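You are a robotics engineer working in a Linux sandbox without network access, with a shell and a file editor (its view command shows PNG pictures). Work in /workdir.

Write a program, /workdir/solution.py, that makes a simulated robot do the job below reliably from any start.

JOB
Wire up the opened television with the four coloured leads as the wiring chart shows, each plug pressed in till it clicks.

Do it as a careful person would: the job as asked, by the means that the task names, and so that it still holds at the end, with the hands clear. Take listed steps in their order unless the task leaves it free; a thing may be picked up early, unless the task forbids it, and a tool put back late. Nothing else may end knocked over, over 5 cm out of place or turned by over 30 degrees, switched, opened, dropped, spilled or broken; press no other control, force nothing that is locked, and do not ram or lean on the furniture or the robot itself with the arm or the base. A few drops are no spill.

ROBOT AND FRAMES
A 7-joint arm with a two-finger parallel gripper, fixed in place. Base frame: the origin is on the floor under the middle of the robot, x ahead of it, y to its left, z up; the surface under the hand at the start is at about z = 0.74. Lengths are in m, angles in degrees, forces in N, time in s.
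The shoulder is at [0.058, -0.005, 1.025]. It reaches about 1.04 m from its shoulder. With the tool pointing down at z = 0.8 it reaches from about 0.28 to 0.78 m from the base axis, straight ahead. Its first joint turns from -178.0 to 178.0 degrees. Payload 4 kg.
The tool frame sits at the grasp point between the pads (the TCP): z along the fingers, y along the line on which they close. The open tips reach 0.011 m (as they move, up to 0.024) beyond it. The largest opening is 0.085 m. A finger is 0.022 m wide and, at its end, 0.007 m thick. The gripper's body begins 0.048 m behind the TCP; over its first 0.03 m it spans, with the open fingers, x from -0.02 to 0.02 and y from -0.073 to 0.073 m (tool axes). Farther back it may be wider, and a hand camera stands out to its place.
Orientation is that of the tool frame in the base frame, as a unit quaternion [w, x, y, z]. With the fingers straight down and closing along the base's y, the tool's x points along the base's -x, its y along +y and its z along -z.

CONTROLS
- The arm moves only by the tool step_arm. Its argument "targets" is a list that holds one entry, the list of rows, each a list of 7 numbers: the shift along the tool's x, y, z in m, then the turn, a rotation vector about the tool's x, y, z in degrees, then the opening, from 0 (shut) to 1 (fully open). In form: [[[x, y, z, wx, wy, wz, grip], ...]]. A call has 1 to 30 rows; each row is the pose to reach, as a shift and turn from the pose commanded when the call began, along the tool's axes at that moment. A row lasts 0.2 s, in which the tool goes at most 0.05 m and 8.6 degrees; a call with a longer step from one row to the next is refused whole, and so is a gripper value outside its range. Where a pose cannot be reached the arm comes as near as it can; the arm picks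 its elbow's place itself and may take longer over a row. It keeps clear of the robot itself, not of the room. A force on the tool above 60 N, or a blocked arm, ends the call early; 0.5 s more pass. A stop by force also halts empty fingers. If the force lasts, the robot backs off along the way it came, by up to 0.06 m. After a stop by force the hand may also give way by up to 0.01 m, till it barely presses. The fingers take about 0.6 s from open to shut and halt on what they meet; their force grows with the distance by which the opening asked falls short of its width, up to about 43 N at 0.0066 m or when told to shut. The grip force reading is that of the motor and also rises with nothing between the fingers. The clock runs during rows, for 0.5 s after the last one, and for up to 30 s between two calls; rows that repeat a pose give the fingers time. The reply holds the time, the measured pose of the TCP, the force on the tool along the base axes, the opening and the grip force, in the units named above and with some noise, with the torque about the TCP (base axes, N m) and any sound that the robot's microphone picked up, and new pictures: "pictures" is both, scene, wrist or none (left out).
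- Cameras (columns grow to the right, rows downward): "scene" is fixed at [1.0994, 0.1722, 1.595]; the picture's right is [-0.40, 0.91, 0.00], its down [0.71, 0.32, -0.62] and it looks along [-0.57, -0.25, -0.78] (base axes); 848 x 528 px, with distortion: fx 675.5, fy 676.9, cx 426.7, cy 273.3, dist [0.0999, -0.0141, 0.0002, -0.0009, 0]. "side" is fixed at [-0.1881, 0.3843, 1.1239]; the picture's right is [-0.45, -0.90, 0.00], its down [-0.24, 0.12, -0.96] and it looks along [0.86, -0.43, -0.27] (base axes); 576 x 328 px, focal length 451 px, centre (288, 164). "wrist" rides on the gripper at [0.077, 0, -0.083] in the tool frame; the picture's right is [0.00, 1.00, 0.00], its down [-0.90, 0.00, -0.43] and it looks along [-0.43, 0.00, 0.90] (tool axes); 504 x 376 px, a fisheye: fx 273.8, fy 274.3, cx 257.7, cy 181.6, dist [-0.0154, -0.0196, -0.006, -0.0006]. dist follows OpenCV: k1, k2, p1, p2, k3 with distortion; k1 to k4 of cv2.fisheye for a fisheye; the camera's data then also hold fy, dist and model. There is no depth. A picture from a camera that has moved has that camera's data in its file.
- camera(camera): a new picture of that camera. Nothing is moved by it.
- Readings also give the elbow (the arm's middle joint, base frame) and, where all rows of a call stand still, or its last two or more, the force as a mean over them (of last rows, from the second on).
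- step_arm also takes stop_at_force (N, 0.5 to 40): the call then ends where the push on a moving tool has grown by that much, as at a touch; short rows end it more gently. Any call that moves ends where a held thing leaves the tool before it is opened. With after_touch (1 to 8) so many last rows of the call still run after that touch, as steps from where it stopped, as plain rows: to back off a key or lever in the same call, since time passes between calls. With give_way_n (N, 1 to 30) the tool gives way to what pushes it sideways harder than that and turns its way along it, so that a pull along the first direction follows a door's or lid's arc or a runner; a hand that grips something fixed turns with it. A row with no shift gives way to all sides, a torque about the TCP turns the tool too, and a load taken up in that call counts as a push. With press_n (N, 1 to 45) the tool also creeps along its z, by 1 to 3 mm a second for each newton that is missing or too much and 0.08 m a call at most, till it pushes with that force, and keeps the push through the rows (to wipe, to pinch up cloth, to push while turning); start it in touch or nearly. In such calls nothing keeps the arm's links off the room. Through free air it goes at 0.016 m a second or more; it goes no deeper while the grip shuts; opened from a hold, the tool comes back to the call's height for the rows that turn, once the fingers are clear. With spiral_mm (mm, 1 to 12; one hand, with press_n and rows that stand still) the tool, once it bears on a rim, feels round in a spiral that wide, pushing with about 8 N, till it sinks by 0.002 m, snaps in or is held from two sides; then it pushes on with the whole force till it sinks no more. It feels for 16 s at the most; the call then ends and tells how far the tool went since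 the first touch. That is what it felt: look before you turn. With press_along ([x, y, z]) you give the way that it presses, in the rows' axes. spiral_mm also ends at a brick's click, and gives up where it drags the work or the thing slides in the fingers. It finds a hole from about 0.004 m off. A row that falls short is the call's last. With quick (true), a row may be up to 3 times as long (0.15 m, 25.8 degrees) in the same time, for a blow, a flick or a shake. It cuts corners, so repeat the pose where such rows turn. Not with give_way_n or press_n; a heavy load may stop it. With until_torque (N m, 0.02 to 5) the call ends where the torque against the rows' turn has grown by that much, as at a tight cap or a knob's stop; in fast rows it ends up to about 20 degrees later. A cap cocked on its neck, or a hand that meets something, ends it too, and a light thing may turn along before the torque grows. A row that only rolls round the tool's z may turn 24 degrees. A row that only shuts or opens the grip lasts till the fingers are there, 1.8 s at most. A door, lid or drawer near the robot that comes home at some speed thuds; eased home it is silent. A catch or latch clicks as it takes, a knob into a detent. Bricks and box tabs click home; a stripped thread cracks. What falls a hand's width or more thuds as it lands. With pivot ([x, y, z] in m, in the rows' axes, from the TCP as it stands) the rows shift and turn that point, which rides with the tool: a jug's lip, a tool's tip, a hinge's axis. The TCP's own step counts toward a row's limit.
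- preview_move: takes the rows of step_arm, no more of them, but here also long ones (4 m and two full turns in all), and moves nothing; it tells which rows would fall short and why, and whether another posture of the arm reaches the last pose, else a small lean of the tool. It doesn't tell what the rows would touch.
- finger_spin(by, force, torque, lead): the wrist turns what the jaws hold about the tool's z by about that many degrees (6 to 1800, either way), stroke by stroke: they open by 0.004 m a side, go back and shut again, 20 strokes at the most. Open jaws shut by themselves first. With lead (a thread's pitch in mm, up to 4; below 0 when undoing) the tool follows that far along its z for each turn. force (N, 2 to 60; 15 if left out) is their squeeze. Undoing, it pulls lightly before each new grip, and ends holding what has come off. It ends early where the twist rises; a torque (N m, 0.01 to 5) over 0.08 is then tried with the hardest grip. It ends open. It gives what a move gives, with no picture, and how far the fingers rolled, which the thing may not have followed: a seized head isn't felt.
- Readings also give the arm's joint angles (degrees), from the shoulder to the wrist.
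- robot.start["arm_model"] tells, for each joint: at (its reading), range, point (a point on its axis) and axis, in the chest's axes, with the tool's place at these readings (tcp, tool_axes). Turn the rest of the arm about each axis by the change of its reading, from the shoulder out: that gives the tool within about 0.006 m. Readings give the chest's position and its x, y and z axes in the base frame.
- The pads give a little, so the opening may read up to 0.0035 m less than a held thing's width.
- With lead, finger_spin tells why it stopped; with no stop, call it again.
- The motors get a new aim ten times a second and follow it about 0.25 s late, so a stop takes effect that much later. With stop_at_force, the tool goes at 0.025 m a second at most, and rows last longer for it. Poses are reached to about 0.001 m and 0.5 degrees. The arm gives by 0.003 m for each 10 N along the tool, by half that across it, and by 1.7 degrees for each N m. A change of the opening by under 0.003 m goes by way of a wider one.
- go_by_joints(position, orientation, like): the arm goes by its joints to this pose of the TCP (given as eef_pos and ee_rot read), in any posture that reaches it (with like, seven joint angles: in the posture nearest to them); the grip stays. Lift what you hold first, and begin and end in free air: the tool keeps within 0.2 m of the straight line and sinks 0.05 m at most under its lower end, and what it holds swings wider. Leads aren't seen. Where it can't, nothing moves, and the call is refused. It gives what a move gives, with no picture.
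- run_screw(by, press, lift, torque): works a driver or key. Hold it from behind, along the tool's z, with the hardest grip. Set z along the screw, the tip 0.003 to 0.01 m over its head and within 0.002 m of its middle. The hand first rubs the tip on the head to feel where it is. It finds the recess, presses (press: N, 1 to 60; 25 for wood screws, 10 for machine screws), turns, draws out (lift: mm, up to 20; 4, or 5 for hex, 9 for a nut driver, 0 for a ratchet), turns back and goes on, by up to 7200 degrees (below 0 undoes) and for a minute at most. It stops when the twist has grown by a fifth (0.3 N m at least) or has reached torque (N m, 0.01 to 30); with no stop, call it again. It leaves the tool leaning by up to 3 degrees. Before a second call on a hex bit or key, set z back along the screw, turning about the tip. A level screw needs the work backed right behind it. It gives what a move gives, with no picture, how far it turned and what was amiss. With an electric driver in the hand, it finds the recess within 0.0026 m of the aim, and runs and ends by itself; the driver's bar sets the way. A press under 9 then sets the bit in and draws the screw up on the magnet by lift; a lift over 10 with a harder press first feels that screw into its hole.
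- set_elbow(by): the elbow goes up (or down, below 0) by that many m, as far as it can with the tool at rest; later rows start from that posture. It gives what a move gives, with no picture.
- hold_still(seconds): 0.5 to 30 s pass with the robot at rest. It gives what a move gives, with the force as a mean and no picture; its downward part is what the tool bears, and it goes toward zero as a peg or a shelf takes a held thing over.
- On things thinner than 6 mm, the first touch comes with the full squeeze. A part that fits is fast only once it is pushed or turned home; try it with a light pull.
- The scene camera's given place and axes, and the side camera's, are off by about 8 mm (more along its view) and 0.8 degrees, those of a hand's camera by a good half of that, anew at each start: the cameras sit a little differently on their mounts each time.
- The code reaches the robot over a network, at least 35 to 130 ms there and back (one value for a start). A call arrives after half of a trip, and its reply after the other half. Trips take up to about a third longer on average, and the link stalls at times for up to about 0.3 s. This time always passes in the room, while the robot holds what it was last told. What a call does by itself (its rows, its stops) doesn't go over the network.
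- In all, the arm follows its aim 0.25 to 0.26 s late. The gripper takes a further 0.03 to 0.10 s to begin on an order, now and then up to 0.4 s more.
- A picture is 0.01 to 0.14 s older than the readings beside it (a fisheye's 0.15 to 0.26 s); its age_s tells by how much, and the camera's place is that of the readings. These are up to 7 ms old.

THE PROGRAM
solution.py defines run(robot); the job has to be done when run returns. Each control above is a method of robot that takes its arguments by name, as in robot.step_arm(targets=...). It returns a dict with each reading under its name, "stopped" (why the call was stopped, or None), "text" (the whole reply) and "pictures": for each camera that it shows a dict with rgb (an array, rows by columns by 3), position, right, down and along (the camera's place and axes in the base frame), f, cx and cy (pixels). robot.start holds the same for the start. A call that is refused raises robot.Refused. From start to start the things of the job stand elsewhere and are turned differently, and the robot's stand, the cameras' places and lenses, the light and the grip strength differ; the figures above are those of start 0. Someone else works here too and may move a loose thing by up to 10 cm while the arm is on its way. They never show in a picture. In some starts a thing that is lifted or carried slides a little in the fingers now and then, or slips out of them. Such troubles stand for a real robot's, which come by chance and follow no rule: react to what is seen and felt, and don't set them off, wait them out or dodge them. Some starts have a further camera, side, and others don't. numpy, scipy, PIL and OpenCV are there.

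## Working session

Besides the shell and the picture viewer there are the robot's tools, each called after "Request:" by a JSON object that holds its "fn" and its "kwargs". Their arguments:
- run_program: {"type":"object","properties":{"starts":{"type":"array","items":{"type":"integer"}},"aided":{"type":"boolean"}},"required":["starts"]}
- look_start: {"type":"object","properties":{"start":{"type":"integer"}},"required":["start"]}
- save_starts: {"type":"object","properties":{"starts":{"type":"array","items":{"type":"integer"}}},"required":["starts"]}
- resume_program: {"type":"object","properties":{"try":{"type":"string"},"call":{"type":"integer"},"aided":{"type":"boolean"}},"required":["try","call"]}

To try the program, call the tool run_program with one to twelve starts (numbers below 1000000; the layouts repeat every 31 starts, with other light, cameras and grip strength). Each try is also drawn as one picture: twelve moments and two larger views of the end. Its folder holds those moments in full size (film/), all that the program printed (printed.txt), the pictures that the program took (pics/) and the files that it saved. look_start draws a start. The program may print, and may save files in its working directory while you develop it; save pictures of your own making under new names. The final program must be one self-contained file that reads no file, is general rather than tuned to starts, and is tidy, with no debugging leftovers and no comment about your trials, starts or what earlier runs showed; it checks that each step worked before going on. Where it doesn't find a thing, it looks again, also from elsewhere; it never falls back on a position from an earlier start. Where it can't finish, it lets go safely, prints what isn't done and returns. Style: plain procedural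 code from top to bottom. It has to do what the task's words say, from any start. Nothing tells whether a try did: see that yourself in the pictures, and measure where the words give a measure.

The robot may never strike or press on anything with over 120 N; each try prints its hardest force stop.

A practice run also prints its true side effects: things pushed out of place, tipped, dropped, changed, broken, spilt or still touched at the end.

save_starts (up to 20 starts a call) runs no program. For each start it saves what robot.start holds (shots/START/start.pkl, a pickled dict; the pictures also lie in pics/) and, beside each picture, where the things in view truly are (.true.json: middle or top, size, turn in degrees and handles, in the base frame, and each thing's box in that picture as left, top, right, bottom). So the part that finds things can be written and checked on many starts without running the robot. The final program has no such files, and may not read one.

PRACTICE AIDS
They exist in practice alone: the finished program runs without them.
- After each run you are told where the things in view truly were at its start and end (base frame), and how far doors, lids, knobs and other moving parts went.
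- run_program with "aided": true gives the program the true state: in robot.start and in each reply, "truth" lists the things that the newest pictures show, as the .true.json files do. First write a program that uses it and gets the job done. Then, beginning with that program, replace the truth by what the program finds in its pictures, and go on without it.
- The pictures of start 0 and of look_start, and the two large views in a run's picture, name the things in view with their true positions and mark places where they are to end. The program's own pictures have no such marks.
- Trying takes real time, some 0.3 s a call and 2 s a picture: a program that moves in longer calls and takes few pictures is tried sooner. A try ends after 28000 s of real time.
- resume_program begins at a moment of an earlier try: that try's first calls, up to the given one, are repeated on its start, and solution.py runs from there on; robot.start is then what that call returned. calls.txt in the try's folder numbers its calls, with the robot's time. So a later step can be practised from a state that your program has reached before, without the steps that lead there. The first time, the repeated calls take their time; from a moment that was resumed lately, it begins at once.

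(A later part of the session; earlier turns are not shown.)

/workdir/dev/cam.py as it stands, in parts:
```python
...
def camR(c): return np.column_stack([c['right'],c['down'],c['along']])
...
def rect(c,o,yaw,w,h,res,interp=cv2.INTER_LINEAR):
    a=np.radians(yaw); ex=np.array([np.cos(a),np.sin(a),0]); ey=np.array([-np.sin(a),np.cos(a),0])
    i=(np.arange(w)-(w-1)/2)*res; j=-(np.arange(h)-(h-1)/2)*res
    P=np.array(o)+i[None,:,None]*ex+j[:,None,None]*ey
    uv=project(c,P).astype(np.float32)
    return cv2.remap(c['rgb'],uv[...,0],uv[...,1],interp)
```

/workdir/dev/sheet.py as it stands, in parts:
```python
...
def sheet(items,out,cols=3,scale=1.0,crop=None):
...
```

View /workdir/view/s.png

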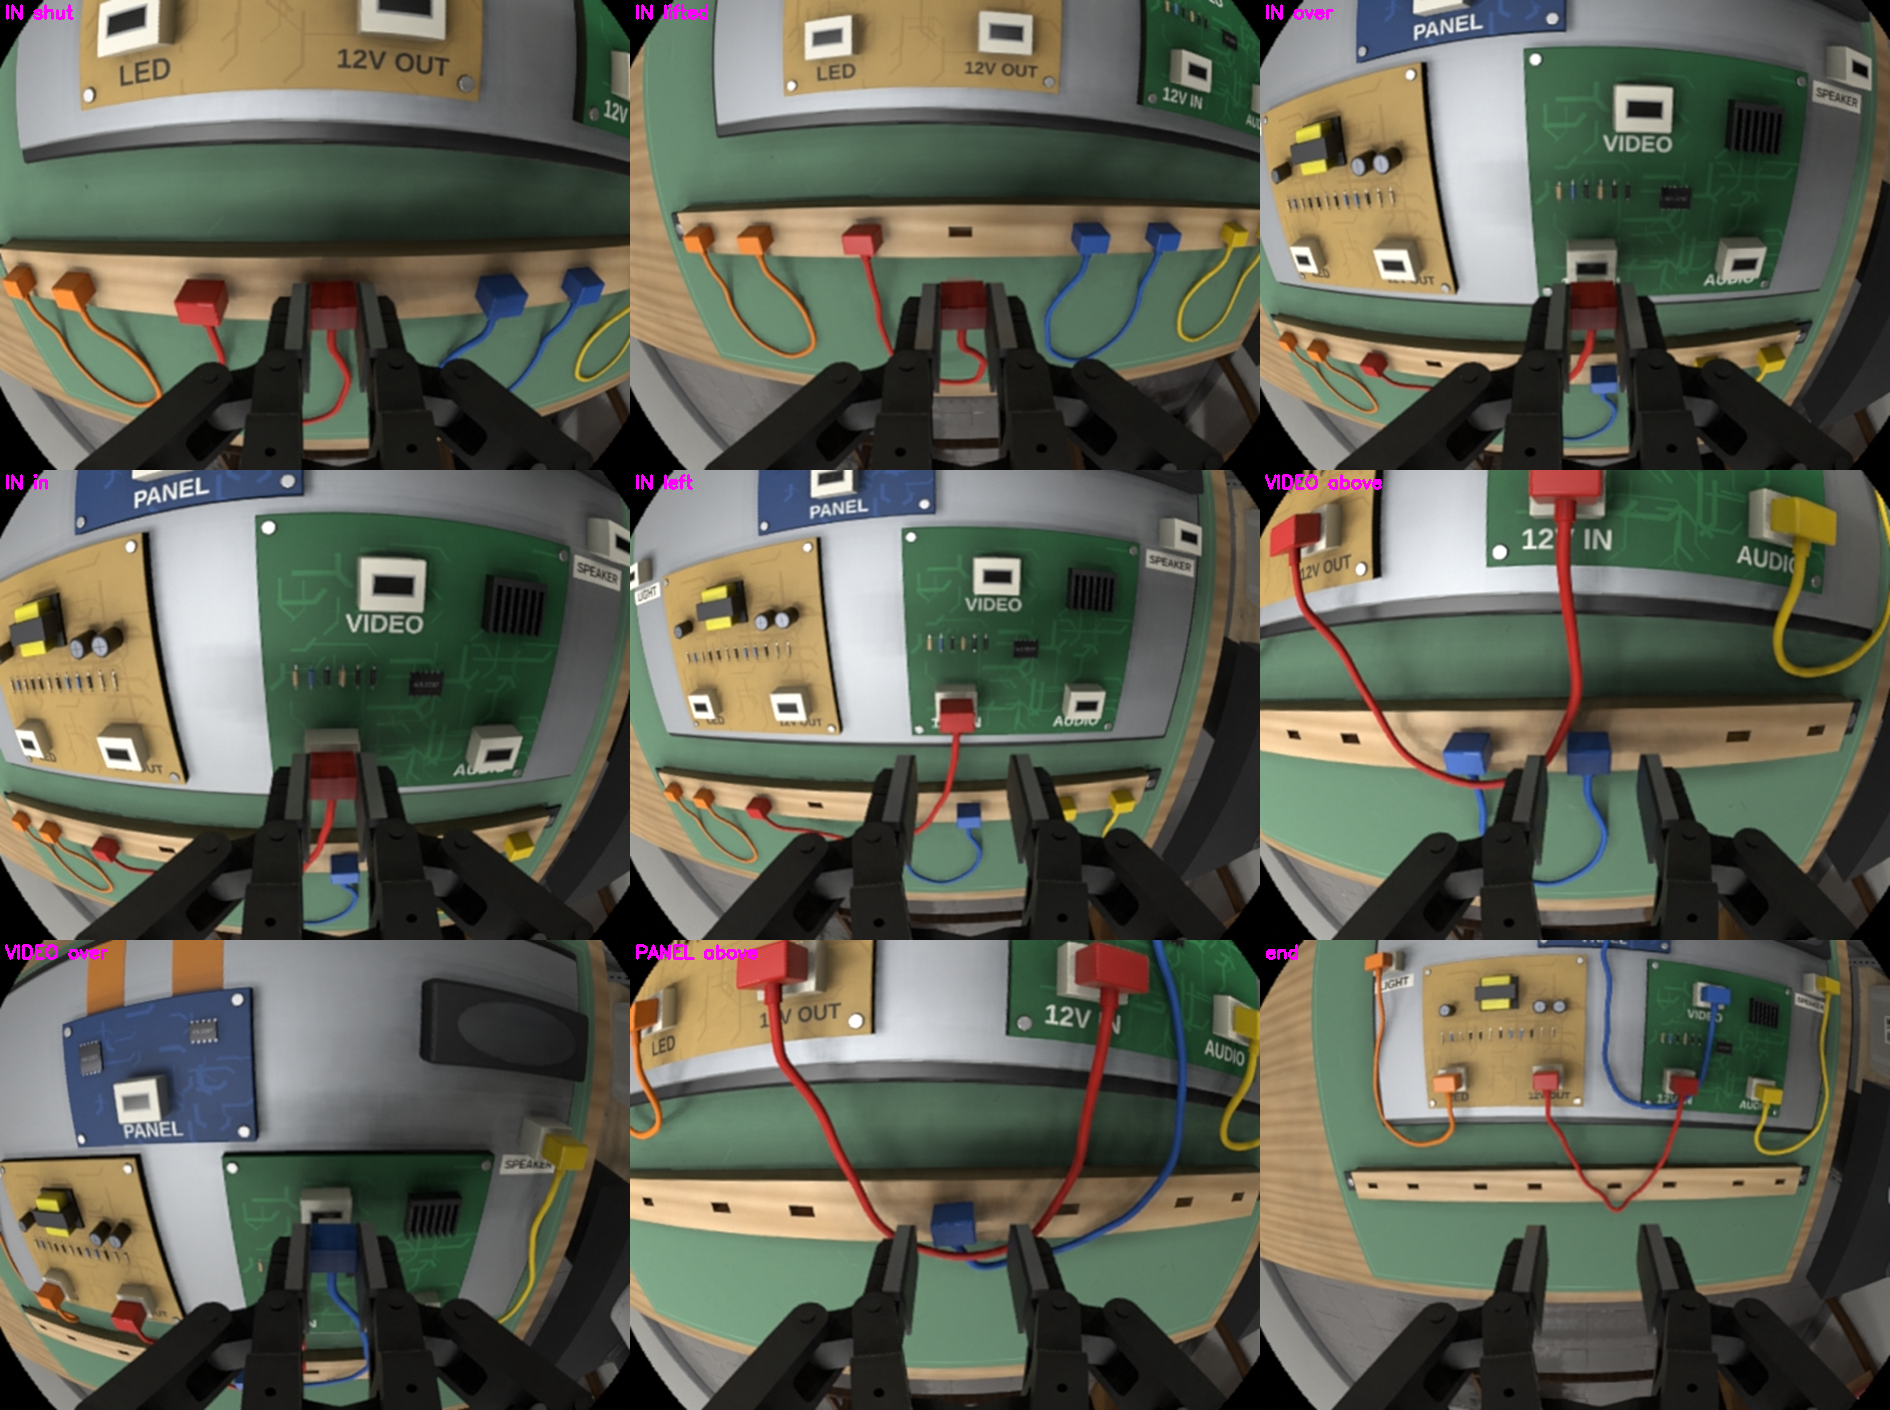

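```bash
cd /workdir && ls runs/004_start0/film; python3 -c "
import cv2;print(cv2.imread('runs/004_start0/film.png').shape)"
```

```text
00_0s.png
01_22s.png
02_38s.png
03_54s.png
04_71s.png
05_86s.png
06_109s.png
07_124s.png
08_150s.png
09_175s.png
10_199s.png
11_223s.png
(1000, 1280, 3)
```

View /workdir/runs/004_start0/film.png

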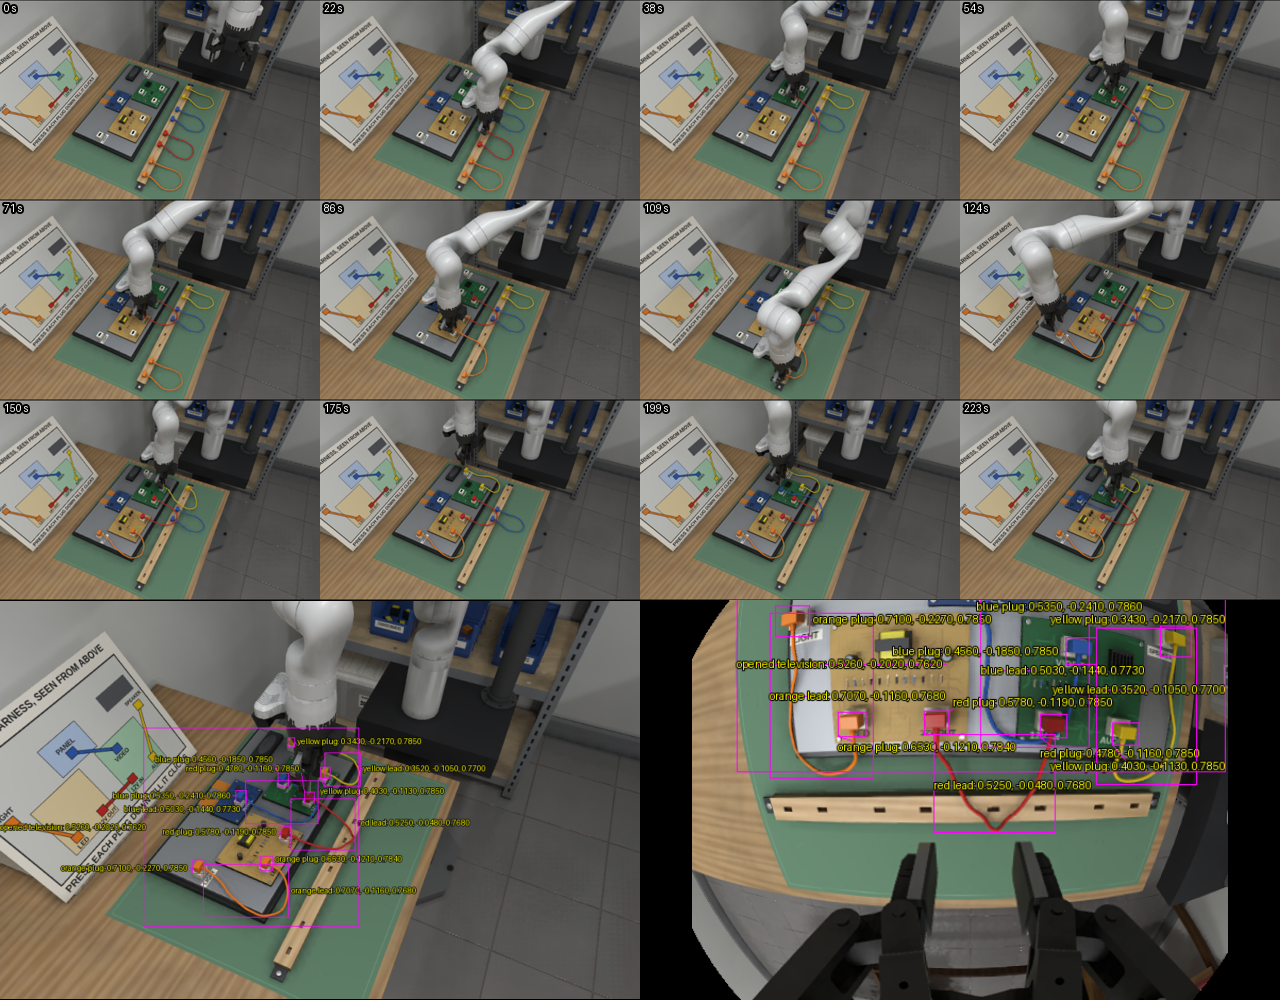

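```bash
cd /workdir && cat > dev/t3.py <<'E'
import sys; sys.path.insert(0,'dev')
from cam import *; from sheet import sheet
L=pickle.load(open('runs/003_start0/log.pkl','rb'))
m,S,yaw=pickle.load(open('dev/cal0.pkl','rb'))
def fix(c,m):
    R=camR(c); c=dict(c); c['position']=c['position']+R@m[:3]; R=R@Rot.from_rotvec(m[3:]).as_matrix()
    c['right'],c['down'],c['along']=R.T; return c
C={n:fix(r['pictures']['wrist'],m) for n,a,r in L}
a=np.radians(yaw); ex=np.array([np.cos(a),np.sin(a),0]); ey=np.array([-np.sin(a),np.cos(a),0])
o=S['12VIN']-0.05*ex+0.085*ey
for name,(X,Y),vs in [('green',(0.05,-0.05),['B_o2','A_s3','A_o2']),('tan',(-0.125,-0.104),['B_o3','C_over','B_over']),('blue',(0.01,0.02),['A_s2','A_o2','A_o3']),('chassis',(-0.018,0.09),['A_s2','A_o2','A_o3']),('label',(-0.18,-0.002),['A_s3','B_o3','A_s4']),('speaker',(0.16,0.07),['A_s2','A_o2','A_s1']),('trafo',(-0.09,-0.02),['A_s3','A_s4','B_o3']),('heat',(0.12,-0.02),['A_o2','A_s2','B_o2'])]:
    best=[]
    for z in np.arange(0.755,0.8,0.0005):
        P=o+X*ex+Y*ey; P[2]=z
        g=[rect(C[v],P,yaw,50,30,0.0005).astype(float).sum(2).ravel() for v in vs]
        best.append((np.corrcoef(g).mean(),z))
    print(name,np.round(max(best),4))
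P=o.copy(); P[2]=0.774
im=rect(C['C_over'],P,yaw,920,560,0.0005); im2=rect(C['B_over'],P,yaw,920,560,0.0005)
for I in (im,im2):
  for x in range(-20,21,5):
    cv2.line(I,(int(459.5+x*20),0),(int(459.5+x*20),559),(255,0,255),1)
  for y in range(-10,11,5):
    cv2.line(I,(0,int(279.5-y*20)),(919,int(279.5-y*20)),(255,0,255),1)
sheet([('c',im),('b',im2)],'view/s.png',2)
E
python3 dev/t3.py
python3 - <<'E'
import pickle,cv2,numpy as np
L=pickle.load(open('/workdir/runs/004_start0/log.pkl','rb'))
D={n:list(r['pictures'].values())[0]['rgb'] for n,a,r in L}
t=[cv2.resize(D[n][200:300,207:327,::-1],None,fx=4,fy=4,interpolation=cv2.INTER_CUBIC) for n in ['IN above','IN around','IN lifted','LED above','LED lifted','AUDIO above','AUDIO over','VIDEO over']]
cv2.imwrite('/workdir/view/z.png',np.vstack([np.hstack(t[:4]),np.hstack(t[4:])]))
E
```

```text
green [0.802  0.7755]
tan [0.7893 0.7755]
blue [0.8722 0.7745]
chassis [0.9371 0.7675]
label [0.7935 0.767 ]
speaker [0.8023 0.798 ]
trafo [0.9228 0.788 ]
heat [0.5636 0.782 ]
```

View /workdir/view/s.png

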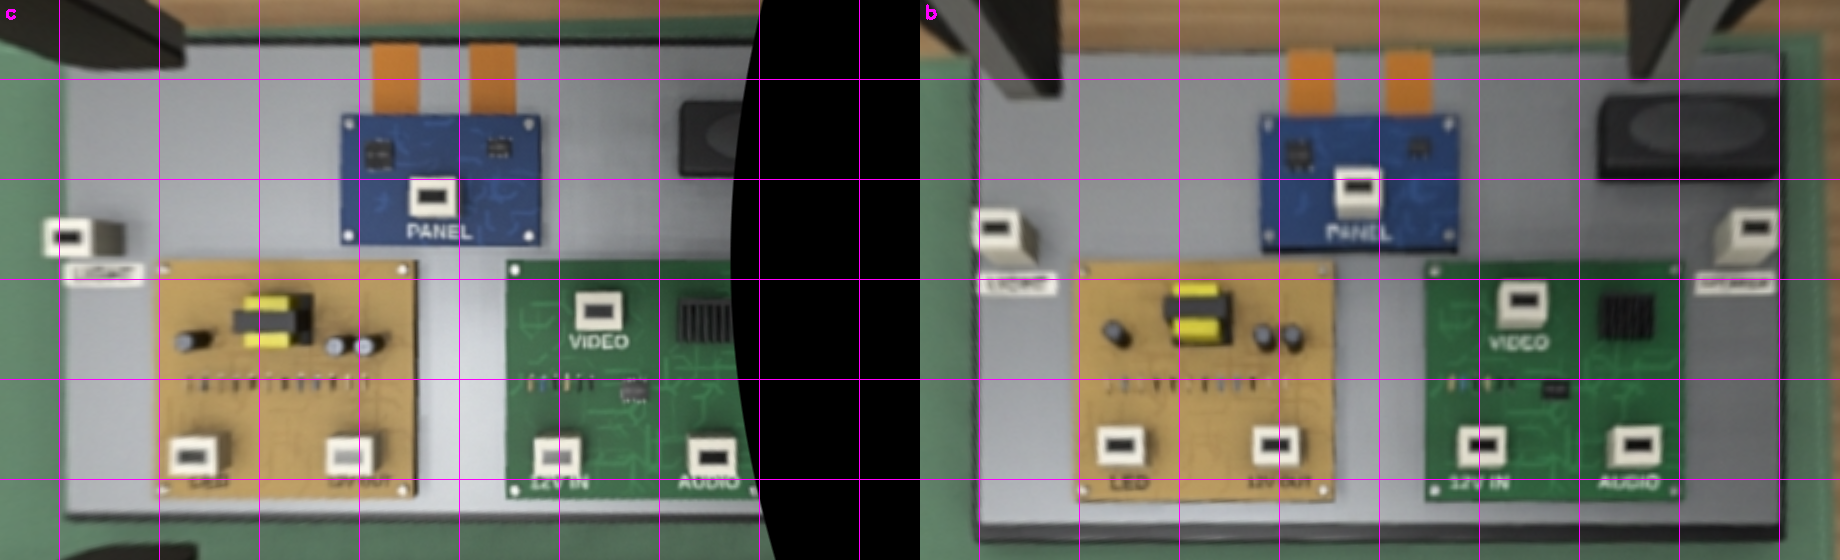

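View /workdir/view/z.png

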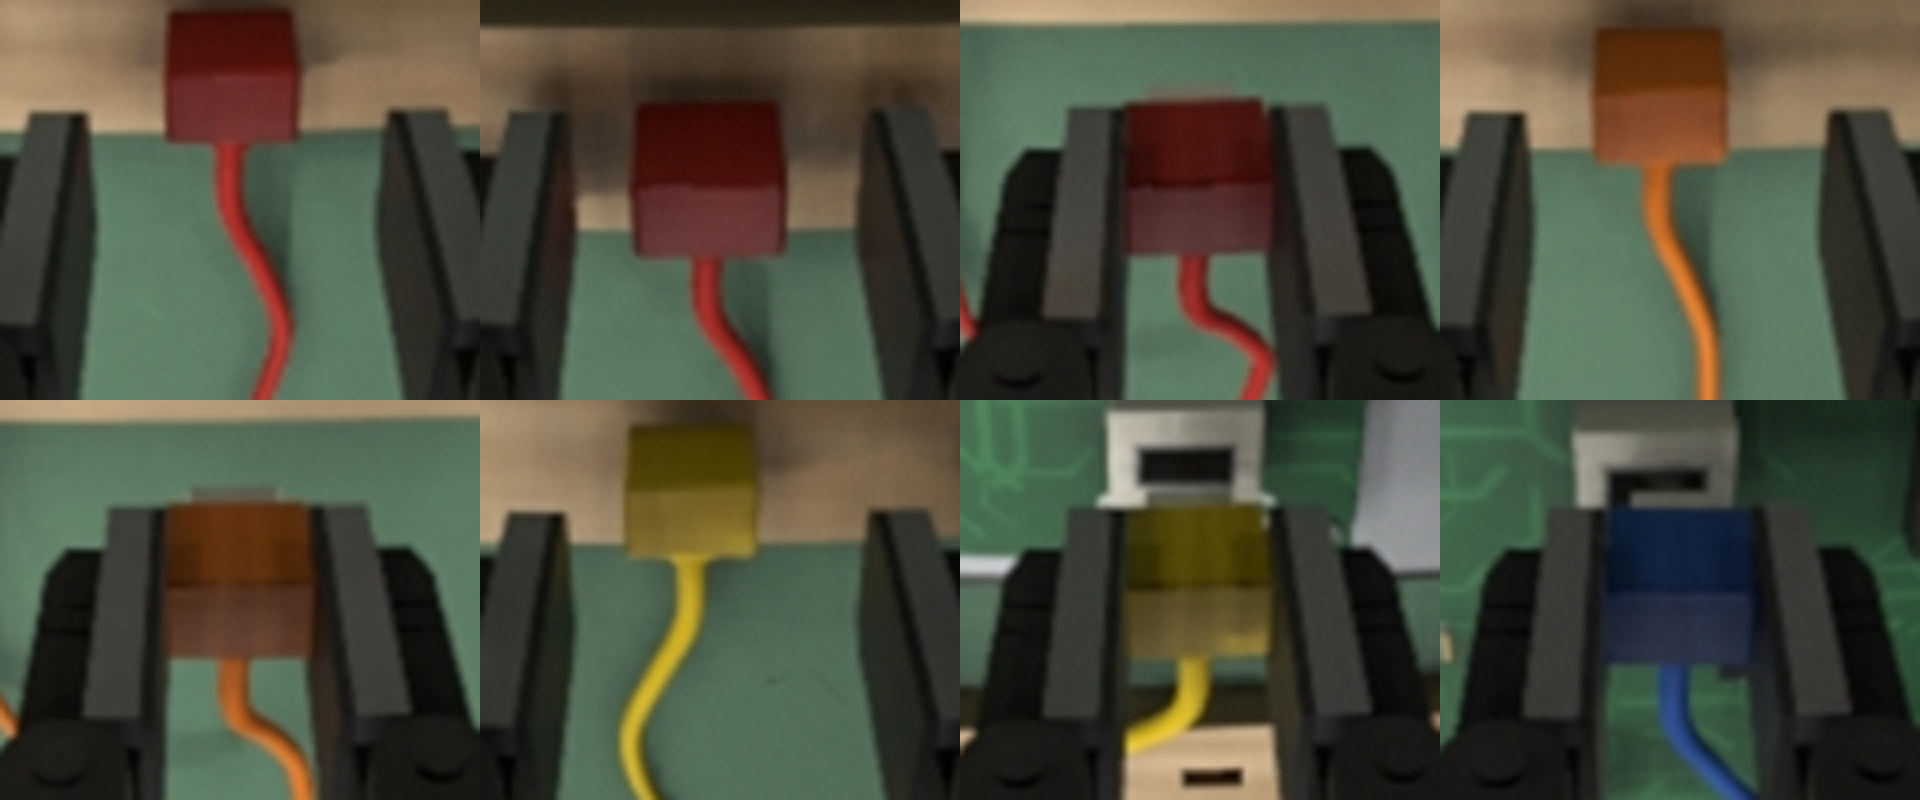

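```bash
cd /workdir && mkdir -p src && cat > src/a_head.py <<'E'
"""Wire up the opened television as its chart shows.

The program finds the set, calibrates the hand camera on the sockets, reads the
chart, and then takes the plugs one by one from their rail and presses them home.
"""
from types import SimpleNamespace

import cv2
import numpy as np
from scipy.optimize import least_squares
from scipy.spatial.transform import Rotation

TABLE_Z = 0.74
UP = np.array([0.0, 0.0, 1.0])

# The set, in its own frame: x along it, y to its back, z from the sockets' tops.
SOCKET_HEIGHT = 0.045
SOCKETS = {
    "LIGHT": (-0.185, 0.020), "LED": (-0.125, -0.085),
    "12V OUT": (-0.050, -0.085), "12V IN": (0.050, -0.085),
    "AUDIO": (0.125, -0.085), "SPEAKER": (0.182, 0.020),
    "VIDEO": (0.070, -0.015), "PANEL": (-0.010, 0.040),
}
SLOT = (0.0135, 0.0062)
BOARD_LEVEL = -0.012
SET_LOOK = [  # left, right, front, back, colour
    (-0.205, 0.205, -0.120, 0.120, (135, 137, 142)),
    (-0.150, -0.022, -0.110, 0.009, (175, 140, 75)),
    (0.024, 0.152, -0.110, 0.009, (40, 100, 55)),
    (-0.059, 0.041, 0.017, 0.082, (40, 65, 120)),
    (-0.043, -0.020, 0.082, 0.115, (190, 115, 45)),
    (0.005, 0.028, 0.082, 0.115, (190, 115, 45)),
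    (0.107, 0.195, 0.052, 0.088, (40, 40, 40)),
    (0.108, 0.134, -0.030, -0.009, (30, 30, 30)),
] + [(x - 0.011, x + 0.011, y - 0.009, y + 0.009, (170, 168, 158)) for x, y in SOCKETS.values()]

# A plug, in its own frame: origin in the middle of its head, the lead leaves along -y.
HEAD = np.array([0.018, 0.012, 0.013])
BLADE_LENGTH = 0.012
PARKED_HEIGHT = 0.0243  # middle of the head over the table while it stands in the rail

# The hand.
CAMERA_PLACE = np.array([0.077, 0.0, -0.083])
FULL_OPENING = 0.085
E
cat > src/b_geom.py <<'E'


# ---------------------------------------------------------------- geometry

def about_z(yaw):
    return Rotation.from_euler("z", yaw, degrees=True).as_matrix()


def yaw_of(vector):
    return float(np.degrees(np.arctan2(vector[1], vector[0])))


def wrap(angle):
    return (angle + 180.0) % 360.0 - 180.0


def hand_down(yaw):
    """Fingers down, closing along a frame's x, with the camera on that frame's +y side."""
    return about_z(yaw) @ np.array([[0.0, 1.0, 0.0], [1.0, 0.0, 0.0], [0.0, 0.0, -1.0]])


def on_set(tv, x, y, z=0.0):
    return tv.origin + about_z(tv.yaw) @ np.array([x, y, z])


def project(pic, points):
    """Pixels of points in the base frame."""
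    x, y, z = np.moveaxis((np.asarray(points) - pic.place) @ pic.axes, -1, 0)
    d = pic.dist
    if pic.fisheye:
        r = np.hypot(x, y) + 1e-12
        t = np.minimum(np.arctan2(r, z), 1.35)
        t2 = t * t
        k = t * (1 + t2 * (d[0] + t2 * (d[1] + t2 * (d[2] + t2 * d[3])))) / r
        u, v = x * k, y * k
    else:
        z = np.maximum(z, 1e-3)
        u, v = np.clip(x / z, -1.2, 1.2), np.clip(y / z, -1.2, 1.2)
        r2 = u * u + v * v
        k = 1 + r2 * (d[0] + r2 * (d[1] + r2 * d[4]))
        u, v = (u * k + 2 * d[2] * u * v + d[3] * (r2 + 2 * u * u),
                v * k + 2 * d[3] * u * v + d[2] * (r2 + 2 * v * v))
    return np.stack([pic.fx * u + pic.cx, pic.fy * v + pic.cy], -1)


def make_picture(data):
    return SimpleNamespace(
        rgb=np.asarray(data["rgb"], np.float32), place=np.array(data["position"], float),
        axes=np.column_stack([data["right"], data["down"], data["along"]]),
        fx=data["f"], fy=data.get("fy", data["f"]), cx=data["cx"], cy=data["cy"],
        dist=data.get("dist", np.zeros(5)), fisheye=data.get("model") == "fisheye", tcp=None)


def make_hand_picture(reply, mount):
    pic = make_picture(reply["pictures"]["wrist"])
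    pic.tcp, pic.tool = measured_pose(reply)
    pic.given_axes, pic.opening = pic.axes, reply["gripper_width"]
    return remount(pic, mount)


def remount(pic, mount):
    """The hand picture with the camera's mounting error (shift, rotation vector) taken out."""
    new = SimpleNamespace(**vars(pic))
    new.place = pic.tcp + pic.tool @ (CAMERA_PLACE + mount[:3])
    new.axes = pic.given_axes @ Rotation.from_rotvec(mount[3:]).as_matrix()
    return new


def measured_pose(reply):
    w, x, y, z = reply["ee_rot"]
    return np.array(reply["eef_pos"], float), Rotation.from_quat([x, y, z, w]).as_matrix()


def in_view(pic, points):
    """Which points the picture shows: inside its frame and not behind the fingers."""
    u, v = np.moveaxis(project(pic, points), -1, 0)
    rows, cols = pic.rgb.shape[:2]
    seen = (u > 1) & (u < cols - 2) & (v > 1) & (v < rows - 2)
    if pic.fisheye:
        seen &= np.hypot(u - pic.cx, v - pic.cy) < 0.97 * pic.fx
    if pic.tcp is not None:
        eye = (pic.place - pic.tcp) @ pic.tool
        ray = (np.asarray(points) - pic.place) @ pic.tool
        reach = (0.013 - eye[0]) / np.minimum(ray[..., 0], -1e-6)
        side, depth = np.abs(eye[1] + reach * ray[..., 1]), eye[2] + reach * ray[..., 2]
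        tips = 0.027 - 0.012 * (pic.opening / FULL_OPENING) ** 2
        outer = pic.opening / 2 + 0.016 + np.maximum(tips - depth, 0)
        seen &= ~((reach < 1) & (depth < tips) & (side < outer))
    return seen


def grid(centre, axes, size, step):
    """Points of a plane patch; columns run along the frame's x and rows along its y."""
    xs, ys = (np.arange(-n, n + 1) * step for n in np.rint(np.array(size) / 2 / step))
    return centre + xs[None, :, None] * axes[:, 0] + ys[:, None, None] * axes[:, 1]


def sample(image, pixels):
    flat = pixels.reshape(-1, pixels.shape[-2], 2).astype(np.float32)
    values = cv2.remap(image, flat[..., 0], flat[..., 1], cv2.INTER_LINEAR, borderMode=cv2.BORDER_REPLICATE)
    return values.reshape(pixels.shape[:-1] + image.shape[2:])


def colours_at(pic, points):
    return sample(pic.rgb, project(pic, points))
E
cat > src/c_tv.py <<'E'


# ---------------------------------------------------------------- finding the set

def tone(rgb):
    """Brightness and two colour ratios as logarithms, so that the light only shifts them."""
    r, g, b = np.moveaxis(np.log(np.asarray(rgb, np.float32) + 12), -1, 0)
    return np.stack([0.2 * (r + g + b), r - g, b - g], -1).astype(np.float32)


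def paint(look, yaw, step):
    """A pattern of rectangles turned by yaw: its tones and where it is defined."""
    span = 2 * np.hypot(look[0][1], look[0][3])
    x, y, _ = np.moveaxis(grid(np.zeros(3), about_z(-yaw), (span, span), step), -1, 0)
    tones, mask = np.zeros(x.shape + (3,), np.float32), None
    for left, right, front, back, colour in look:
        cover = (np.clip(np.minimum(x - left, right - x) / step + 0.5, 0, 1)
                 * np.clip(np.minimum(y - front, back - y) / step + 0.5, 0, 1))[..., None]
        if mask is None:
            mask, cover = (cover[..., 0] > 0.5).astype(np.float32), 1
        tones += cover * (tone(colour) - tones)
    return tones, mask


def match_look(pic, look, centre, axes, reach, yaws, step, least_seen=0.3):
    """Where on a plane a pattern fits the picture best: correlation, place and turn."""
    span = 2 * np.hypot(look[0][1], look[0][3])
    points = grid(centre, axes, (span + 2 * reach,) * 2, step)
    seen = in_view(pic, points).astype(np.float32)
    image = tone(colours_at(pic, points)) * seen[..., None]
    planes = [np.ascontiguousarray(image[..., k]) for k in range(3)]
    power = (image * image).sum(-1)

    def slide(a, b):
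        return cv2.matchTemplate(a, np.ascontiguousarray(b), cv2.TM_CCORR)

    best = (-1.0, centre, 0.0)
    for yaw in yaws:
        tones, mask = paint(look, yaw, step)
        tones = (tones - tones[mask > 0].mean(0)) * mask[..., None]
        count = np.maximum(slide(seen, mask), 1)
        cross, var_image, var_look = 0, slide(power, mask), slide(seen, (tones * tones).sum(-1))
        for k in range(3):
            sum_image, sum_look = slide(planes[k], mask), slide(seen, tones[..., k])
            cross = cross + slide(planes[k], tones[..., k]) - sum_image * sum_look / count
            var_image -= sum_image ** 2 / count
            var_look -= sum_look ** 2 / count
        floor = 0.002 * count
        score = cross / np.sqrt(np.maximum(var_image, floor) * np.maximum(var_look, floor))
        share = count / mask.sum()
        score *= np.where(share < least_seen, 0, np.minimum(share, 1) ** 0.15)
        row, col = np.unravel_index(score.argmax(), score.shape)
        if score[row, col] > best[0]:
            half = mask.shape[0] // 2
            best = (float(score[row, col]), points[row + half, col + half], yaw)
    return best


def match_set(pic, near=None):
    """The set's pose from the colours of its boards, anywhere in reach or round an earlier pose."""
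    level = TABLE_Z + SOCKET_HEIGHT + BOARD_LEVEL if near is None else near.origin[2] + BOARD_LEVEL
    if near is None:
        _, place, yaw = match_look(pic, SET_LOOK, level * UP, np.eye(3), 0.95, np.arange(0, 360, 9), 0.01, 0.6)
    else:
        _, place, yaw = match_look(pic, SET_LOOK, near.origin + BOARD_LEVEL * UP, np.eye(3), 0.15,
                                   near.yaw + np.arange(-36, 37, 4), 0.005)
    score, place, yaw = match_look(pic, SET_LOOK, place, np.eye(3), 0.02, yaw + np.arange(-6, 7), 0.002)
    return SimpleNamespace(origin=place - BOARD_LEVEL * UP, yaw=wrap(yaw), score=score)


def find_slot(pic, guess, yaw, reach):
    """The middle of the dark slot in a socket's white top near a guess, or None."""
    step, axes, size = 0.0004, about_z(yaw), np.array([0.0192, 0.0136])
    corners = guess + np.array([[x, y, 0] for x in (-0.01, 0.01) for y in (-0.007, 0.007)]) @ axes.T
    if not in_view(pic, corners).all():
        return None
    x, y, _ = np.moveaxis(np.abs(grid(np.zeros(3), np.eye(3), size, step)), -1, 0)
    slot = np.clip((SLOT[0] / 2 - x) / step + 0.5, 0, 1) * np.clip((SLOT[1] / 2 - y) / step + 0.5, 0, 1)
    blur = 0.7 * np.linalg.norm(guess - pic.place) / pic.fx / step
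    template = cv2.GaussianBlur((1 - slot).astype(np.float32), (0, 0), blur)
    image = colours_at(pic, grid(guess, axes, size + 2 * reach, step)).min(-1)
    score = cv2.matchTemplate(image, template, cv2.TM_CCOEFF_NORMED)
    row, col = np.unravel_index(score.argmax(), score.shape)
    if score[row, col] < 0.85 or not (0 < row < score.shape[0] - 1 and 0 < col < score.shape[1] - 1):
        return None
    shift = [index + (a - c) / (2 * (a - 2 * b + c) - 1e-9) - (count - 1) / 2 for index, count, (a, b, c) in
             ((col, score.shape[1], score[row, col - 1:col + 2]), (row, score.shape[0], score[row - 1:row + 2, col]))]
    return guess + axes[:, :2] @ shift * step


def find_slots(pic, tv, reach):
    """The pixels of all open slots that a picture shows."""
    found = {name: find_slot(pic, on_set(tv, *place), tv.yaw, reach) for name, place in SOCKETS.items()}
    return {name: project(pic, point) for name, point in found.items() if point is not None}


def calibrate(views, tv):
    """Fit the camera's mounting error and the set's pose to the slots in several pictures."""
    def misfit(x):
        pose = SimpleNamespace(origin=x[6:9], yaw=np.degrees(x[9]))
        errors = [project(remount(pic, x[:6]), [on_set(pose, *SOCKETS[name]) for name in slots])
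                  - list(slots.values()) for pic, slots in views]
        priors = [x[:3] / 0.03, x[3:6] / 0.05, [(x[8] - TABLE_Z - SOCKET_HEIGHT) / 0.005]]
        return np.concatenate([e.ravel() for e in errors] + priors)

    fit = least_squares(misfit, np.r_[np.zeros(6), tv.origin, np.radians(tv.yaw)],
                        loss="soft_l1", f_scale=0.5, x_scale=0.001)
    pose = SimpleNamespace(origin=fit.x[6:9], yaw=float(np.degrees(fit.x[9])))
    return fit.x[:6], pose, float(np.percentile(np.abs(fit.fun), 85))
E
cat > dev/t4.py <<'E'
import pickle,json,time,glob
exec(''.join(open(f).read() for f in sorted(glob.glob('src/[a-c]_*.py'))))
for i in range(31):
    s=pickle.load(open(f'shots/{i}/start.pkl','rb'))
    T=[x for f in glob.glob(f'shots/{i}/pics/*.true.json') for x in json.load(open(f))['things'] if 'telev' in x['name']]
    o=f'{i} '
    for c in ('scene','side'):
        t=time.time(); tv=match_set(make_picture(s['pictures'][c]))
        o+=f'| {c} {tv.score:.2f} {np.round(tv.origin[:2],3)} {tv.yaw} {time.time()-t:.1f}s '
    print(o,T and (T[0]['centre'][:2],T[0]['yaw']))
E
python3 dev/t4.py
```

```text
0 | scene 0.83 [ 0.548 -0.212] 179.0 2.2s | side 0.61 [ 0.512 -0.196] 178.0 2.1s  ([0.526, -0.202], 178.0)
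1 | scene 0.69 [ 0.544 -0.138] -175.0 1.9s | side 0.59 [ 0.548 -0.13 ] -176.0 1.8s  []
2 | scene 0.77 [ 0.516 -0.18 ] 177.0 1.7s | side 0.70 [ 0.534 -0.178] 178.0 1.6s  ([0.516, -0.188], 178.0)
3 | scene 0.83 [ 0.596 -0.128] -178.0 2.4s | side 0.61 [ 0.576 -0.106] -178.0 2.2s  ([0.596, -0.134], -178.0)
4 | scene 0.77 [ 0.508 -0.218] -176.0 2.0s | side 0.65 [ 0.508 -0.236] -175.0 1.8s  []
5 | scene 0.77 [ 0.584 -0.206] 178.0 1.5s | side 0.57 [ 0.56 -0.2 ] 177.0 1.4s  []
6 | scene 0.67 [0.522 0.272] -140.0 1.8s | side 0.60 [0.558 0.284] -140.0 1.8s  ([0.54, 0.25], -140.0)
7 | scene 0.84 [ 0.598 -0.156] -176.0 1.6s | side 0.64 [ 0.592 -0.15 ] -177.0 1.9s  ([0.581, -0.157], -177.0)
8 | scene 0.82 [0.56  0.318] -135.0 1.9s | side 0.59 [0.55  0.324] -137.0 2.0s  []
9 | scene 0.79 [ 0.546 -0.258] -173.0 2.0s | side 0.59 [ 0.57  -0.232] -174.0 1.9s  ([0.522, -0.255], -173.0)
10 | scene 0.76 [0.51  0.352] -137.0 1.9s | side 0.63 [0.482 0.336] -139.0 1.9s  []
11 | scene 0.75 [0.578 0.246] -128.0 2.1s | side 0.70 [0.602 0.252] -127.0 1.7s  []
12 | scene 0.63 [ 0.53 -0.18] 175.0 1.7s | side 0.66 [ 0.564 -0.212] 177.0 1.8s  []
13 | scene 0.61 [ 0.534 -0.24 ] 178.0 1.6s | side 0.67 [ 0.572 -0.26 ] -179.0 2.0s  ([0.558, -0.264], 180.0)
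14 | scene 0.74 [0.654 0.186] -133.0 2.1s | side 0.70 [0.652 0.212] -135.0 1.6s  ([0.648, 0.2], -134.0)
15 | scene 0.79 [ 0.56  -0.168] -178.0 1.5s | side 0.65 [ 0.548 -0.192] -178.0 1.5s  ([0.544, -0.195], -179.0)
16 | scene 0.82 [ 0.6   -0.182] 179.0 1.4s | side 0.66 [ 0.588 -0.184] 179.0 1.6s  ([0.598, -0.185], 178.0)
17 | scene 0.82 [0.54  0.298] -130.0 1.7s | side 0.61 [0.516 0.278] -130.0 1.7s  ([0.536, 0.273], -130.0)
18 | scene 0.78 [ 0.518 -0.156] 177.0 1.6s | side 0.64 [ 0.526 -0.148] 175.0 1.6s  []
19 | scene 0.74 [ 0.484 -0.078] -179.0 1.7s | side 0.67 [ 0.536 -0.086] -178.0 2.0s  ([0.506, -0.089], -179.0)
20 | scene 0.83 [ 0.58  -0.334] 179.0 1.6s | side 0.65 [ 0.556 -0.318] 179.0 1.5s  []
21 | scene 0.80 [ 0.558 -0.186] -178.0 1.7s | side 0.68 [ 0.572 -0.174] -179.0 1.7s  []
22 | scene 0.81 [ 0.516 -0.122] -179.0 1.9s | side 0.71 [ 0.498 -0.128] -180.0 1.5s  []
23 | scene 0.76 [0.258 0.592] -94.0 1.7s | side 0.83 [0.258 0.572] -95.0 1.7s  ([0.255, 0.575], -95.0)
24 | scene 0.77 [ 0.518 -0.116] -179.0 1.6s | side 0.69 [ 0.526 -0.104] -178.0 1.6s  ([0.518, -0.111], -178.0)
25 | scene 0.79 [0.58  0.264] -135.0 1.7s | side 0.76 [0.584 0.268] -136.0 1.8s  []
26 | scene 0.82 [ 0.502 -0.32 ] -178.0 1.5s | side 0.65 [ 0.54  -0.302] -178.0 1.5s  ([0.521, -0.322], -178.0)
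27 | scene 0.73 [0.544 0.258] -137.0 1.6s | side 0.57 [0.544 0.284] -137.0 1.7s  ([0.535, 0.253], -137.0)
28 | scene 0.81 [ 0.584 -0.106] -177.0 1.6s | side 0.60 [ 0.596 -0.09 ] -178.0 1.5s  ([0.569, -0.109], -178.0)
29 | scene 0.81 [ 0.558 -0.136] 174.0 1.6s | side 0.66 [ 0.542 -0.13 ] 173.0 1.7s  []
30 | scene 0.69 [0.436 0.35 ] -134.0 1.8s | side 0.72 [0.48  0.352] -134.0 1.7s  ([0.474, 0.335], -134.0)
```

```bash
cd /workdir && cat > dev/t5.py <<'E'
import pickle,json,glob,numpy as np
for i in range(31):
    s=pickle.load(open(f'shots/{i}/start.pkl','rb'))
    T=[x for x in json.load(open(f'shots/{i}/pics/000_scene.true.json'))['things'] if 'plug' in x['name']]
    m=s['arm_model']; p=np.array(m['point'])
    ax=np.array(s['chest axes']); c=np.array(s['chest position'])
    j1=c+p[0]@ax
    print(i,np.round(j1,3),s['chest axes'][0],'far',round(np.hypot(*(np.array(T[0]['centre'])-j1)[:2]),3),'near',round(np.hypot(*(np.array(T[-1]['centre'])-j1)[:2]),3),s['joint angles'],np.round([np.linalg.norm(p[3]-p[1]),np.linalg.norm(p[5]-p[3]),np.linalg.norm(p[5]-m['tcp'])],3))
E
python3 dev/t5.py
```

```text
0 [ 0.06  -0.     0.896] [1.0, -0.0004, 0.0] far 0.714 near 0.286 [-25.6, 24.5, -63.1, 89.6, 22.1, 79.5, 140.5] [0.421 0.315 0.31 ]
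1 [0.06  0.    0.896] [1.0, 0.0, 0.0] far 0.715 near 0.288 [38.2, 17.7, -7.3, 85.1, 2.3, 77.4, 134.4] [0.421 0.314 0.31 ]
2 [0.06  0.    0.896] [1.0, 0.0, 0.0] far 0.714 near 0.286 [-27.7, 23.9, 20.1, 72.2, -8.0, 85.2, -133.1] [0.421 0.314 0.31 ]
3 [0.06  0.    0.896] [1.0, -0.0004, 0.0] far 0.715 near 0.289 [11.9, 14.0, 30.0, 85.0, -7.0, 82.9, -161.8] [0.421 0.314 0.31 ]
4 [ 0.06  -0.     0.896] [1.0, -0.0004, 0.0] far 0.716 near 0.293 [26.6, 35.0, -11.8, 68.1, 6.9, 77.6, 142.2] [0.421 0.314 0.31 ]
5 [ 0.06  -0.     0.896] [1.0, -0.0004, 0.0] far 0.714 near 0.286 [-0.8, 19.1, -39.2, 97.4, 12.9, 68.1, 138.3] [0.421 0.314 0.31 ]
6 [0.06  0.    0.896] [1.0, 0.0, 0.0] far 0.782 near 0.355 [49.9, 17.9, -0.4, 94.8, 0.1, 67.4, 129.7] [0.421 0.314 0.31 ]
7 [0.06  0.    0.896] [1.0, 0.0, 0.0] far 0.715 near 0.288 [-17.3, 15.4, 23.6, 82.7, -6.1, 83.1, -139.1] [0.421 0.314 0.31 ]
8 [ 0.06  -0.     0.896] [1.0, 0.0, 0.0] far 0.785 near 0.363 [75.5, 19.2, -1.1, 89.0, 0.4, 71.7, 103.3] [0.421 0.314 0.31 ]
9 [0.06  0.    0.896] [1.0, -0.0004, 0.0] far 0.716 near 0.293 [-34.9, 23.2, -63.8, 86.4, 20.9, 83.4, 150.6] [0.421 0.314 0.31 ]
10 [0.06  0.    0.896] [1.0, 0.0002, 0.0] far 0.792 near 0.377 [78.6, 21.7, -4.6, 89.4, 1.8, 69.0, 96.6] [0.421 0.314 0.31 ]
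11 [0.06  0.    0.896] [1.0, 0.0002, 0.0] far 0.781 near 0.354 [67.5, 16.2, 4.1, 79.3, -1.1, 84.5, 116.6] [0.421 0.314 0.31 ]
12 [0.06  0.    0.896] [1.0, -0.0004, 0.0] far 0.714 near 0.286 [40.3, 26.2, -0.6, 72.2, 0.3, 81.6, 139.0] [0.421 0.314 0.31 ]
13 [0.06  0.    0.896] [1.0, -0.0004, 0.0] far 0.716 near 0.293 [13.9, 15.2, 38.0, 93.7, -9.7, 74.4, -154.3] [0.421 0.314 0.31 ]
14 [0.06  0.    0.896] [1.0, 0.0002, 0.0] far 0.785 near 0.362 [124.8, -44.4, 79.7, 91.0, 43.9, 96.4, 137.1] [0.421 0.314 0.31 ]
15 [ 0.06  -0.     0.896] [1.0, -0.0004, 0.0] far 0.714 near 0.286 [31.2, 46.4, 80.8, 79.8, -45.6, 90.4, -134.8] [0.421 0.314 0.31 ]
16 [ 0.06  -0.     0.896] [1.0, 0.0, 0.0] far 0.714 near 0.286 [124.0, -50.6, 75.0, 93.5, 49.2, 99.3, 133.7] [0.421 0.314 0.31 ]
17 [0.06  0.    0.896] [1.0, 0.0002, 0.0] far 0.782 near 0.355 [32.6, 25.9, -7.3, 70.0, 3.2, 84.3, 140.5] [0.421 0.314 0.31 ]
18 [0.06  0.    0.896] [1.0, -0.0004, 0.0] far 0.715 near 0.289 [34.6, 29.0, -11.2, 80.3, 5.7, 71.3, 133.7] [0.421 0.314 0.31 ]
19 [ 0.06  -0.     0.896] [1.0, 0.0, 0.0] far 0.719 near 0.298 [11.1, 30.2, 42.9, 83.3, -20.8, 74.6, -146.5] [0.421 0.315 0.31 ]
20 [ 0.06  -0.     0.896] [1.0, 0.0, 0.0] far 0.723 near 0.308 [-18.7, 23.3, -55.3, 87.4, 19.3, 79.4, 142.0] [0.421 0.314 0.31 ]
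21 [0.06  0.    0.896] [1.0, 0.0, 0.0] far 0.715 near 0.288 [47.4, 15.6, 0.2, 80.6, -0.1, 83.9, 132.9] [0.421 0.314 0.31 ]
22 [ 0.06  -0.     0.896] [1.0, -0.0004, 0.0] far 0.715 near 0.289 [30.7, 21.4, -12.2, 89.8, 4.7, 69.3, 136.3] [0.421 0.314 0.31 ]
23 [ 0.06  -0.     0.896] [1.0, -0.0002, 0.0] far 0.773 near 0.346 [77.6, 21.1, -4.7, 88.3, 1.8, 70.7, 97.4] [0.421 0.314 0.31 ]
24 [ 0.06  -0.     0.896] [1.0, -0.0004, 0.0] far 0.719 near 0.299 [3.1, 16.3, -34.2, 85.9, 9.2, 80.6, 142.2] [0.421 0.314 0.31 ]
25 [0.06  0.    0.896] [1.0, 0.0002, 0.0] far 0.781 near 0.354 [91.8, 22.8, -1.1, 80.6, 0.4, 76.7, 87.2] [0.421 0.314 0.31 ]
26 [0.06  0.    0.896] [1.0, 0.0, 0.0] far 0.723 near 0.308 [-30.6, 27.8, 14.1, 80.2, -6.9, 72.8, -134.8] [0.421 0.314 0.31 ]
27 [0.06  0.    0.896] [1.0, 0.0002, 0.0] far 0.782 near 0.355 [-33.6, 24.9, -64.4, 90.2, 22.7, 79.3, 147.0] [0.421 0.314 0.31 ]
28 [ 0.06  -0.     0.896] [1.0, -0.0004, 0.0] far 0.719 near 0.299 [-1.6, 32.3, -39.6, 81.2, 20.8, 73.9, 140.7] [0.421 0.314 0.31 ]
29 [ 0.06  -0.     0.896] [1.0, -0.0004, 0.0] far 0.715 near 0.289 [19.7, 25.6, -19.7, 73.8, 8.4, 82.0, 141.2] [0.421 0.314 0.31 ]
30 [0.06  0.    0.896] [1.0, 0.0002, 0.0] far 0.792 near 0.377 [71.5, 19.8, -3.8, 88.7, 1.3, 71.4, 104.6] [0.421 0.314 0.31 ]
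```

```bash
cd /workdir && cat > src/f_move.py <<'E'


# ---------------------------------------------------------------- moving the arm

def take_reply(arm, reply):
    arm.reply = reply
    arm.at, arm.turned = measured_pose(reply)
    return reply


def adopt_measured_pose(arm):
    arm.place, arm.tool = arm.at, arm.turned


def path_rows(start, waypoints, stride):
    """Poses along straight legs, at most a stride apart, easing in and out."""
    poses, (p0, r0) = [], start
    for p1, r1 in waypoints:
        turn = Rotation.from_matrix(r0.T @ r1).as_rotvec()
        even = max(np.linalg.norm(p1 - p0) / stride, np.degrees(np.linalg.norm(turn)) / 8.0)
        count = int(max(1, np.ceil(1.25 * even)))
        for k in range(1, count + 1):
            s = k / count - 0.25 * np.sin(2 * np.pi * k / count) / (2 * np.pi)
            poses.append((p0 + s * (p1 - p0), r0 @ Rotation.from_rotvec(s * turn).as_matrix()))
        p0, r0 = p1, r1
    return poses


def follow(arm, waypoints, stride=0.04, hold=0, **options):
    """Go through (place, orientation) waypoints; the last call takes the options."""
    poses = path_rows((arm.place, arm.tool), waypoints, stride)
    poses += poses[-1:] * hold
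    while poses:
        part, poses = poses[:30], poses[30:]
        rows = [[*(arm.tool.T @ (p - arm.place)).tolist(),
                 *Rotation.from_matrix(arm.tool.T @ r).as_rotvec(degrees=True).tolist(),
                 arm.opening / FULL_OPENING] for p, r in part]
        reply = take_reply(arm, arm.robot.step_arm(targets=[rows], **({} if poses else options)))
        arm.place, arm.tool = part[-1]
        if reply["stopped"] or "press_n" in options:
            adopt_measured_pose(arm)
            break
    return arm.reply


def move(arm, place, tool=None, **options):
    return follow(arm, [(np.asarray(place, float), arm.tool if tool is None else tool)], **options)


def set_opening(arm, opening, **options):
    arm.opening = opening
    return move(arm, arm.place, **options)


def look(arm, waypoints, stride=0.04):
    """Go through waypoints, come to rest and take a picture with the hand camera."""
    reply = follow(arm, waypoints, stride, hold=2, pictures="wrist")
    if reply["stopped"]:
        reply = move(arm, arm.place, hold=1, pictures="wrist")
    return make_hand_picture(reply, arm.mount)


def go_by_joints(arm, place, tool, roll):
    """Go to a pose with the elbow up and the last joint near roll."""
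    x, y, z, w = Rotation.from_matrix(tool).as_quat()
    like = [yaw_of(place - arm.shoulder), 25, 0, 80, 0, 75, roll]
    take_reply(arm, arm.robot.go_by_joints(position=place.tolist(), orientation=[w, x, y, z], like=like))
    arm.place, arm.tool = place, tool


def make_arm(robot):
    start, model = robot.start, robot.start["arm_model"]
    joints = np.array(model["point"])
    arm = SimpleNamespace(
        robot=robot, opening=FULL_OPENING, mount=np.zeros(6),
        shoulder=start["chest position"] + joints[1] @ start["chest axes"],
        span=np.linalg.norm(joints[3] - joints[1]) + np.linalg.norm(joints[5] - joints[3]),
        hand_length=np.linalg.norm(joints[5] - model["tcp"]))
    take_reply(arm, start)
    adopt_measured_pose(arm)
    return arm


def reaches(arm, place, tool):
    wrist = place - arm.hand_length * tool[:, 2]
    return np.linalg.norm(wrist - arm.shoulder) < arm.span - 0.005
E
cat > dev/wrap.py <<'E'


# ---- development only
import pickle, traceback, time as _time
_run = run
class _Spy:
    def __init__(s, r): s._r = r; s.start = r.start; s.Refused = r.Refused; s.log = [('start', {}, r.start)]
    def __getattr__(s, n):
        f = getattr(s._r, n)
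        def g(**k):
            r = f(**k); s.log.append((n, k, r)); return r
        return g
def run(robot):
    spy = _Spy(robot)
    try:
        _run(spy)
    except Exception:
        print(traceback.format_exc())
    pickle.dump(spy.log, open('log.pkl', 'wb'))
E
cat > dev/ex3.py <<'E'
def lean(tool, a): return tool @ Rotation.from_euler('y', a, degrees=True).as_matrix()
def run(robot):
    arm = make_arm(robot)
    tv = match_set(make_picture(robot.start['pictures']['scene']))
    print(tv)
    move(arm, [*arm.place[:2], max(arm.place[2], 1.05)])
    B = hand_down(tv.yaw + 180)
    go_by_joints(arm, on_set(tv, 0, -0.04, 0.25), B, 90)
    print(arm.reply['joint angles'])
    pics = []
    pics.append(look(arm, [(on_set(tv, 0, 0.05, 0.20), lean(B, -50))]))
    pics.append(look(arm, [(on_set(tv, 0, -0.02, 0.17), B)]))
    pics.append(look(arm, [(on_set(tv, 0.03, -0.04, 0.17), lean(hand_down(tv.yaw + 90), 25))]))
    pics.append(look(arm, [(on_set(tv, 0, -0.02, 0.15), hand_down(tv.yaw))]))
    pics.append(look(arm, [(on_set(tv, 0, -0.19, 0.17), hand_down(tv.yaw))]))
    print(arm.reply['joint angles'])
    views = []
    for p in pics[1:4]:
        t = match_set(p, tv); s = find_slots(p, t, 0.008); print(t, list(s)); views.append((p, s))
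    print(calibrate(views, t))
E
cat src/[a-cf]_*.py dev/ex3.py dev/wrap.py > solution.py
```

```text
(no output)
```

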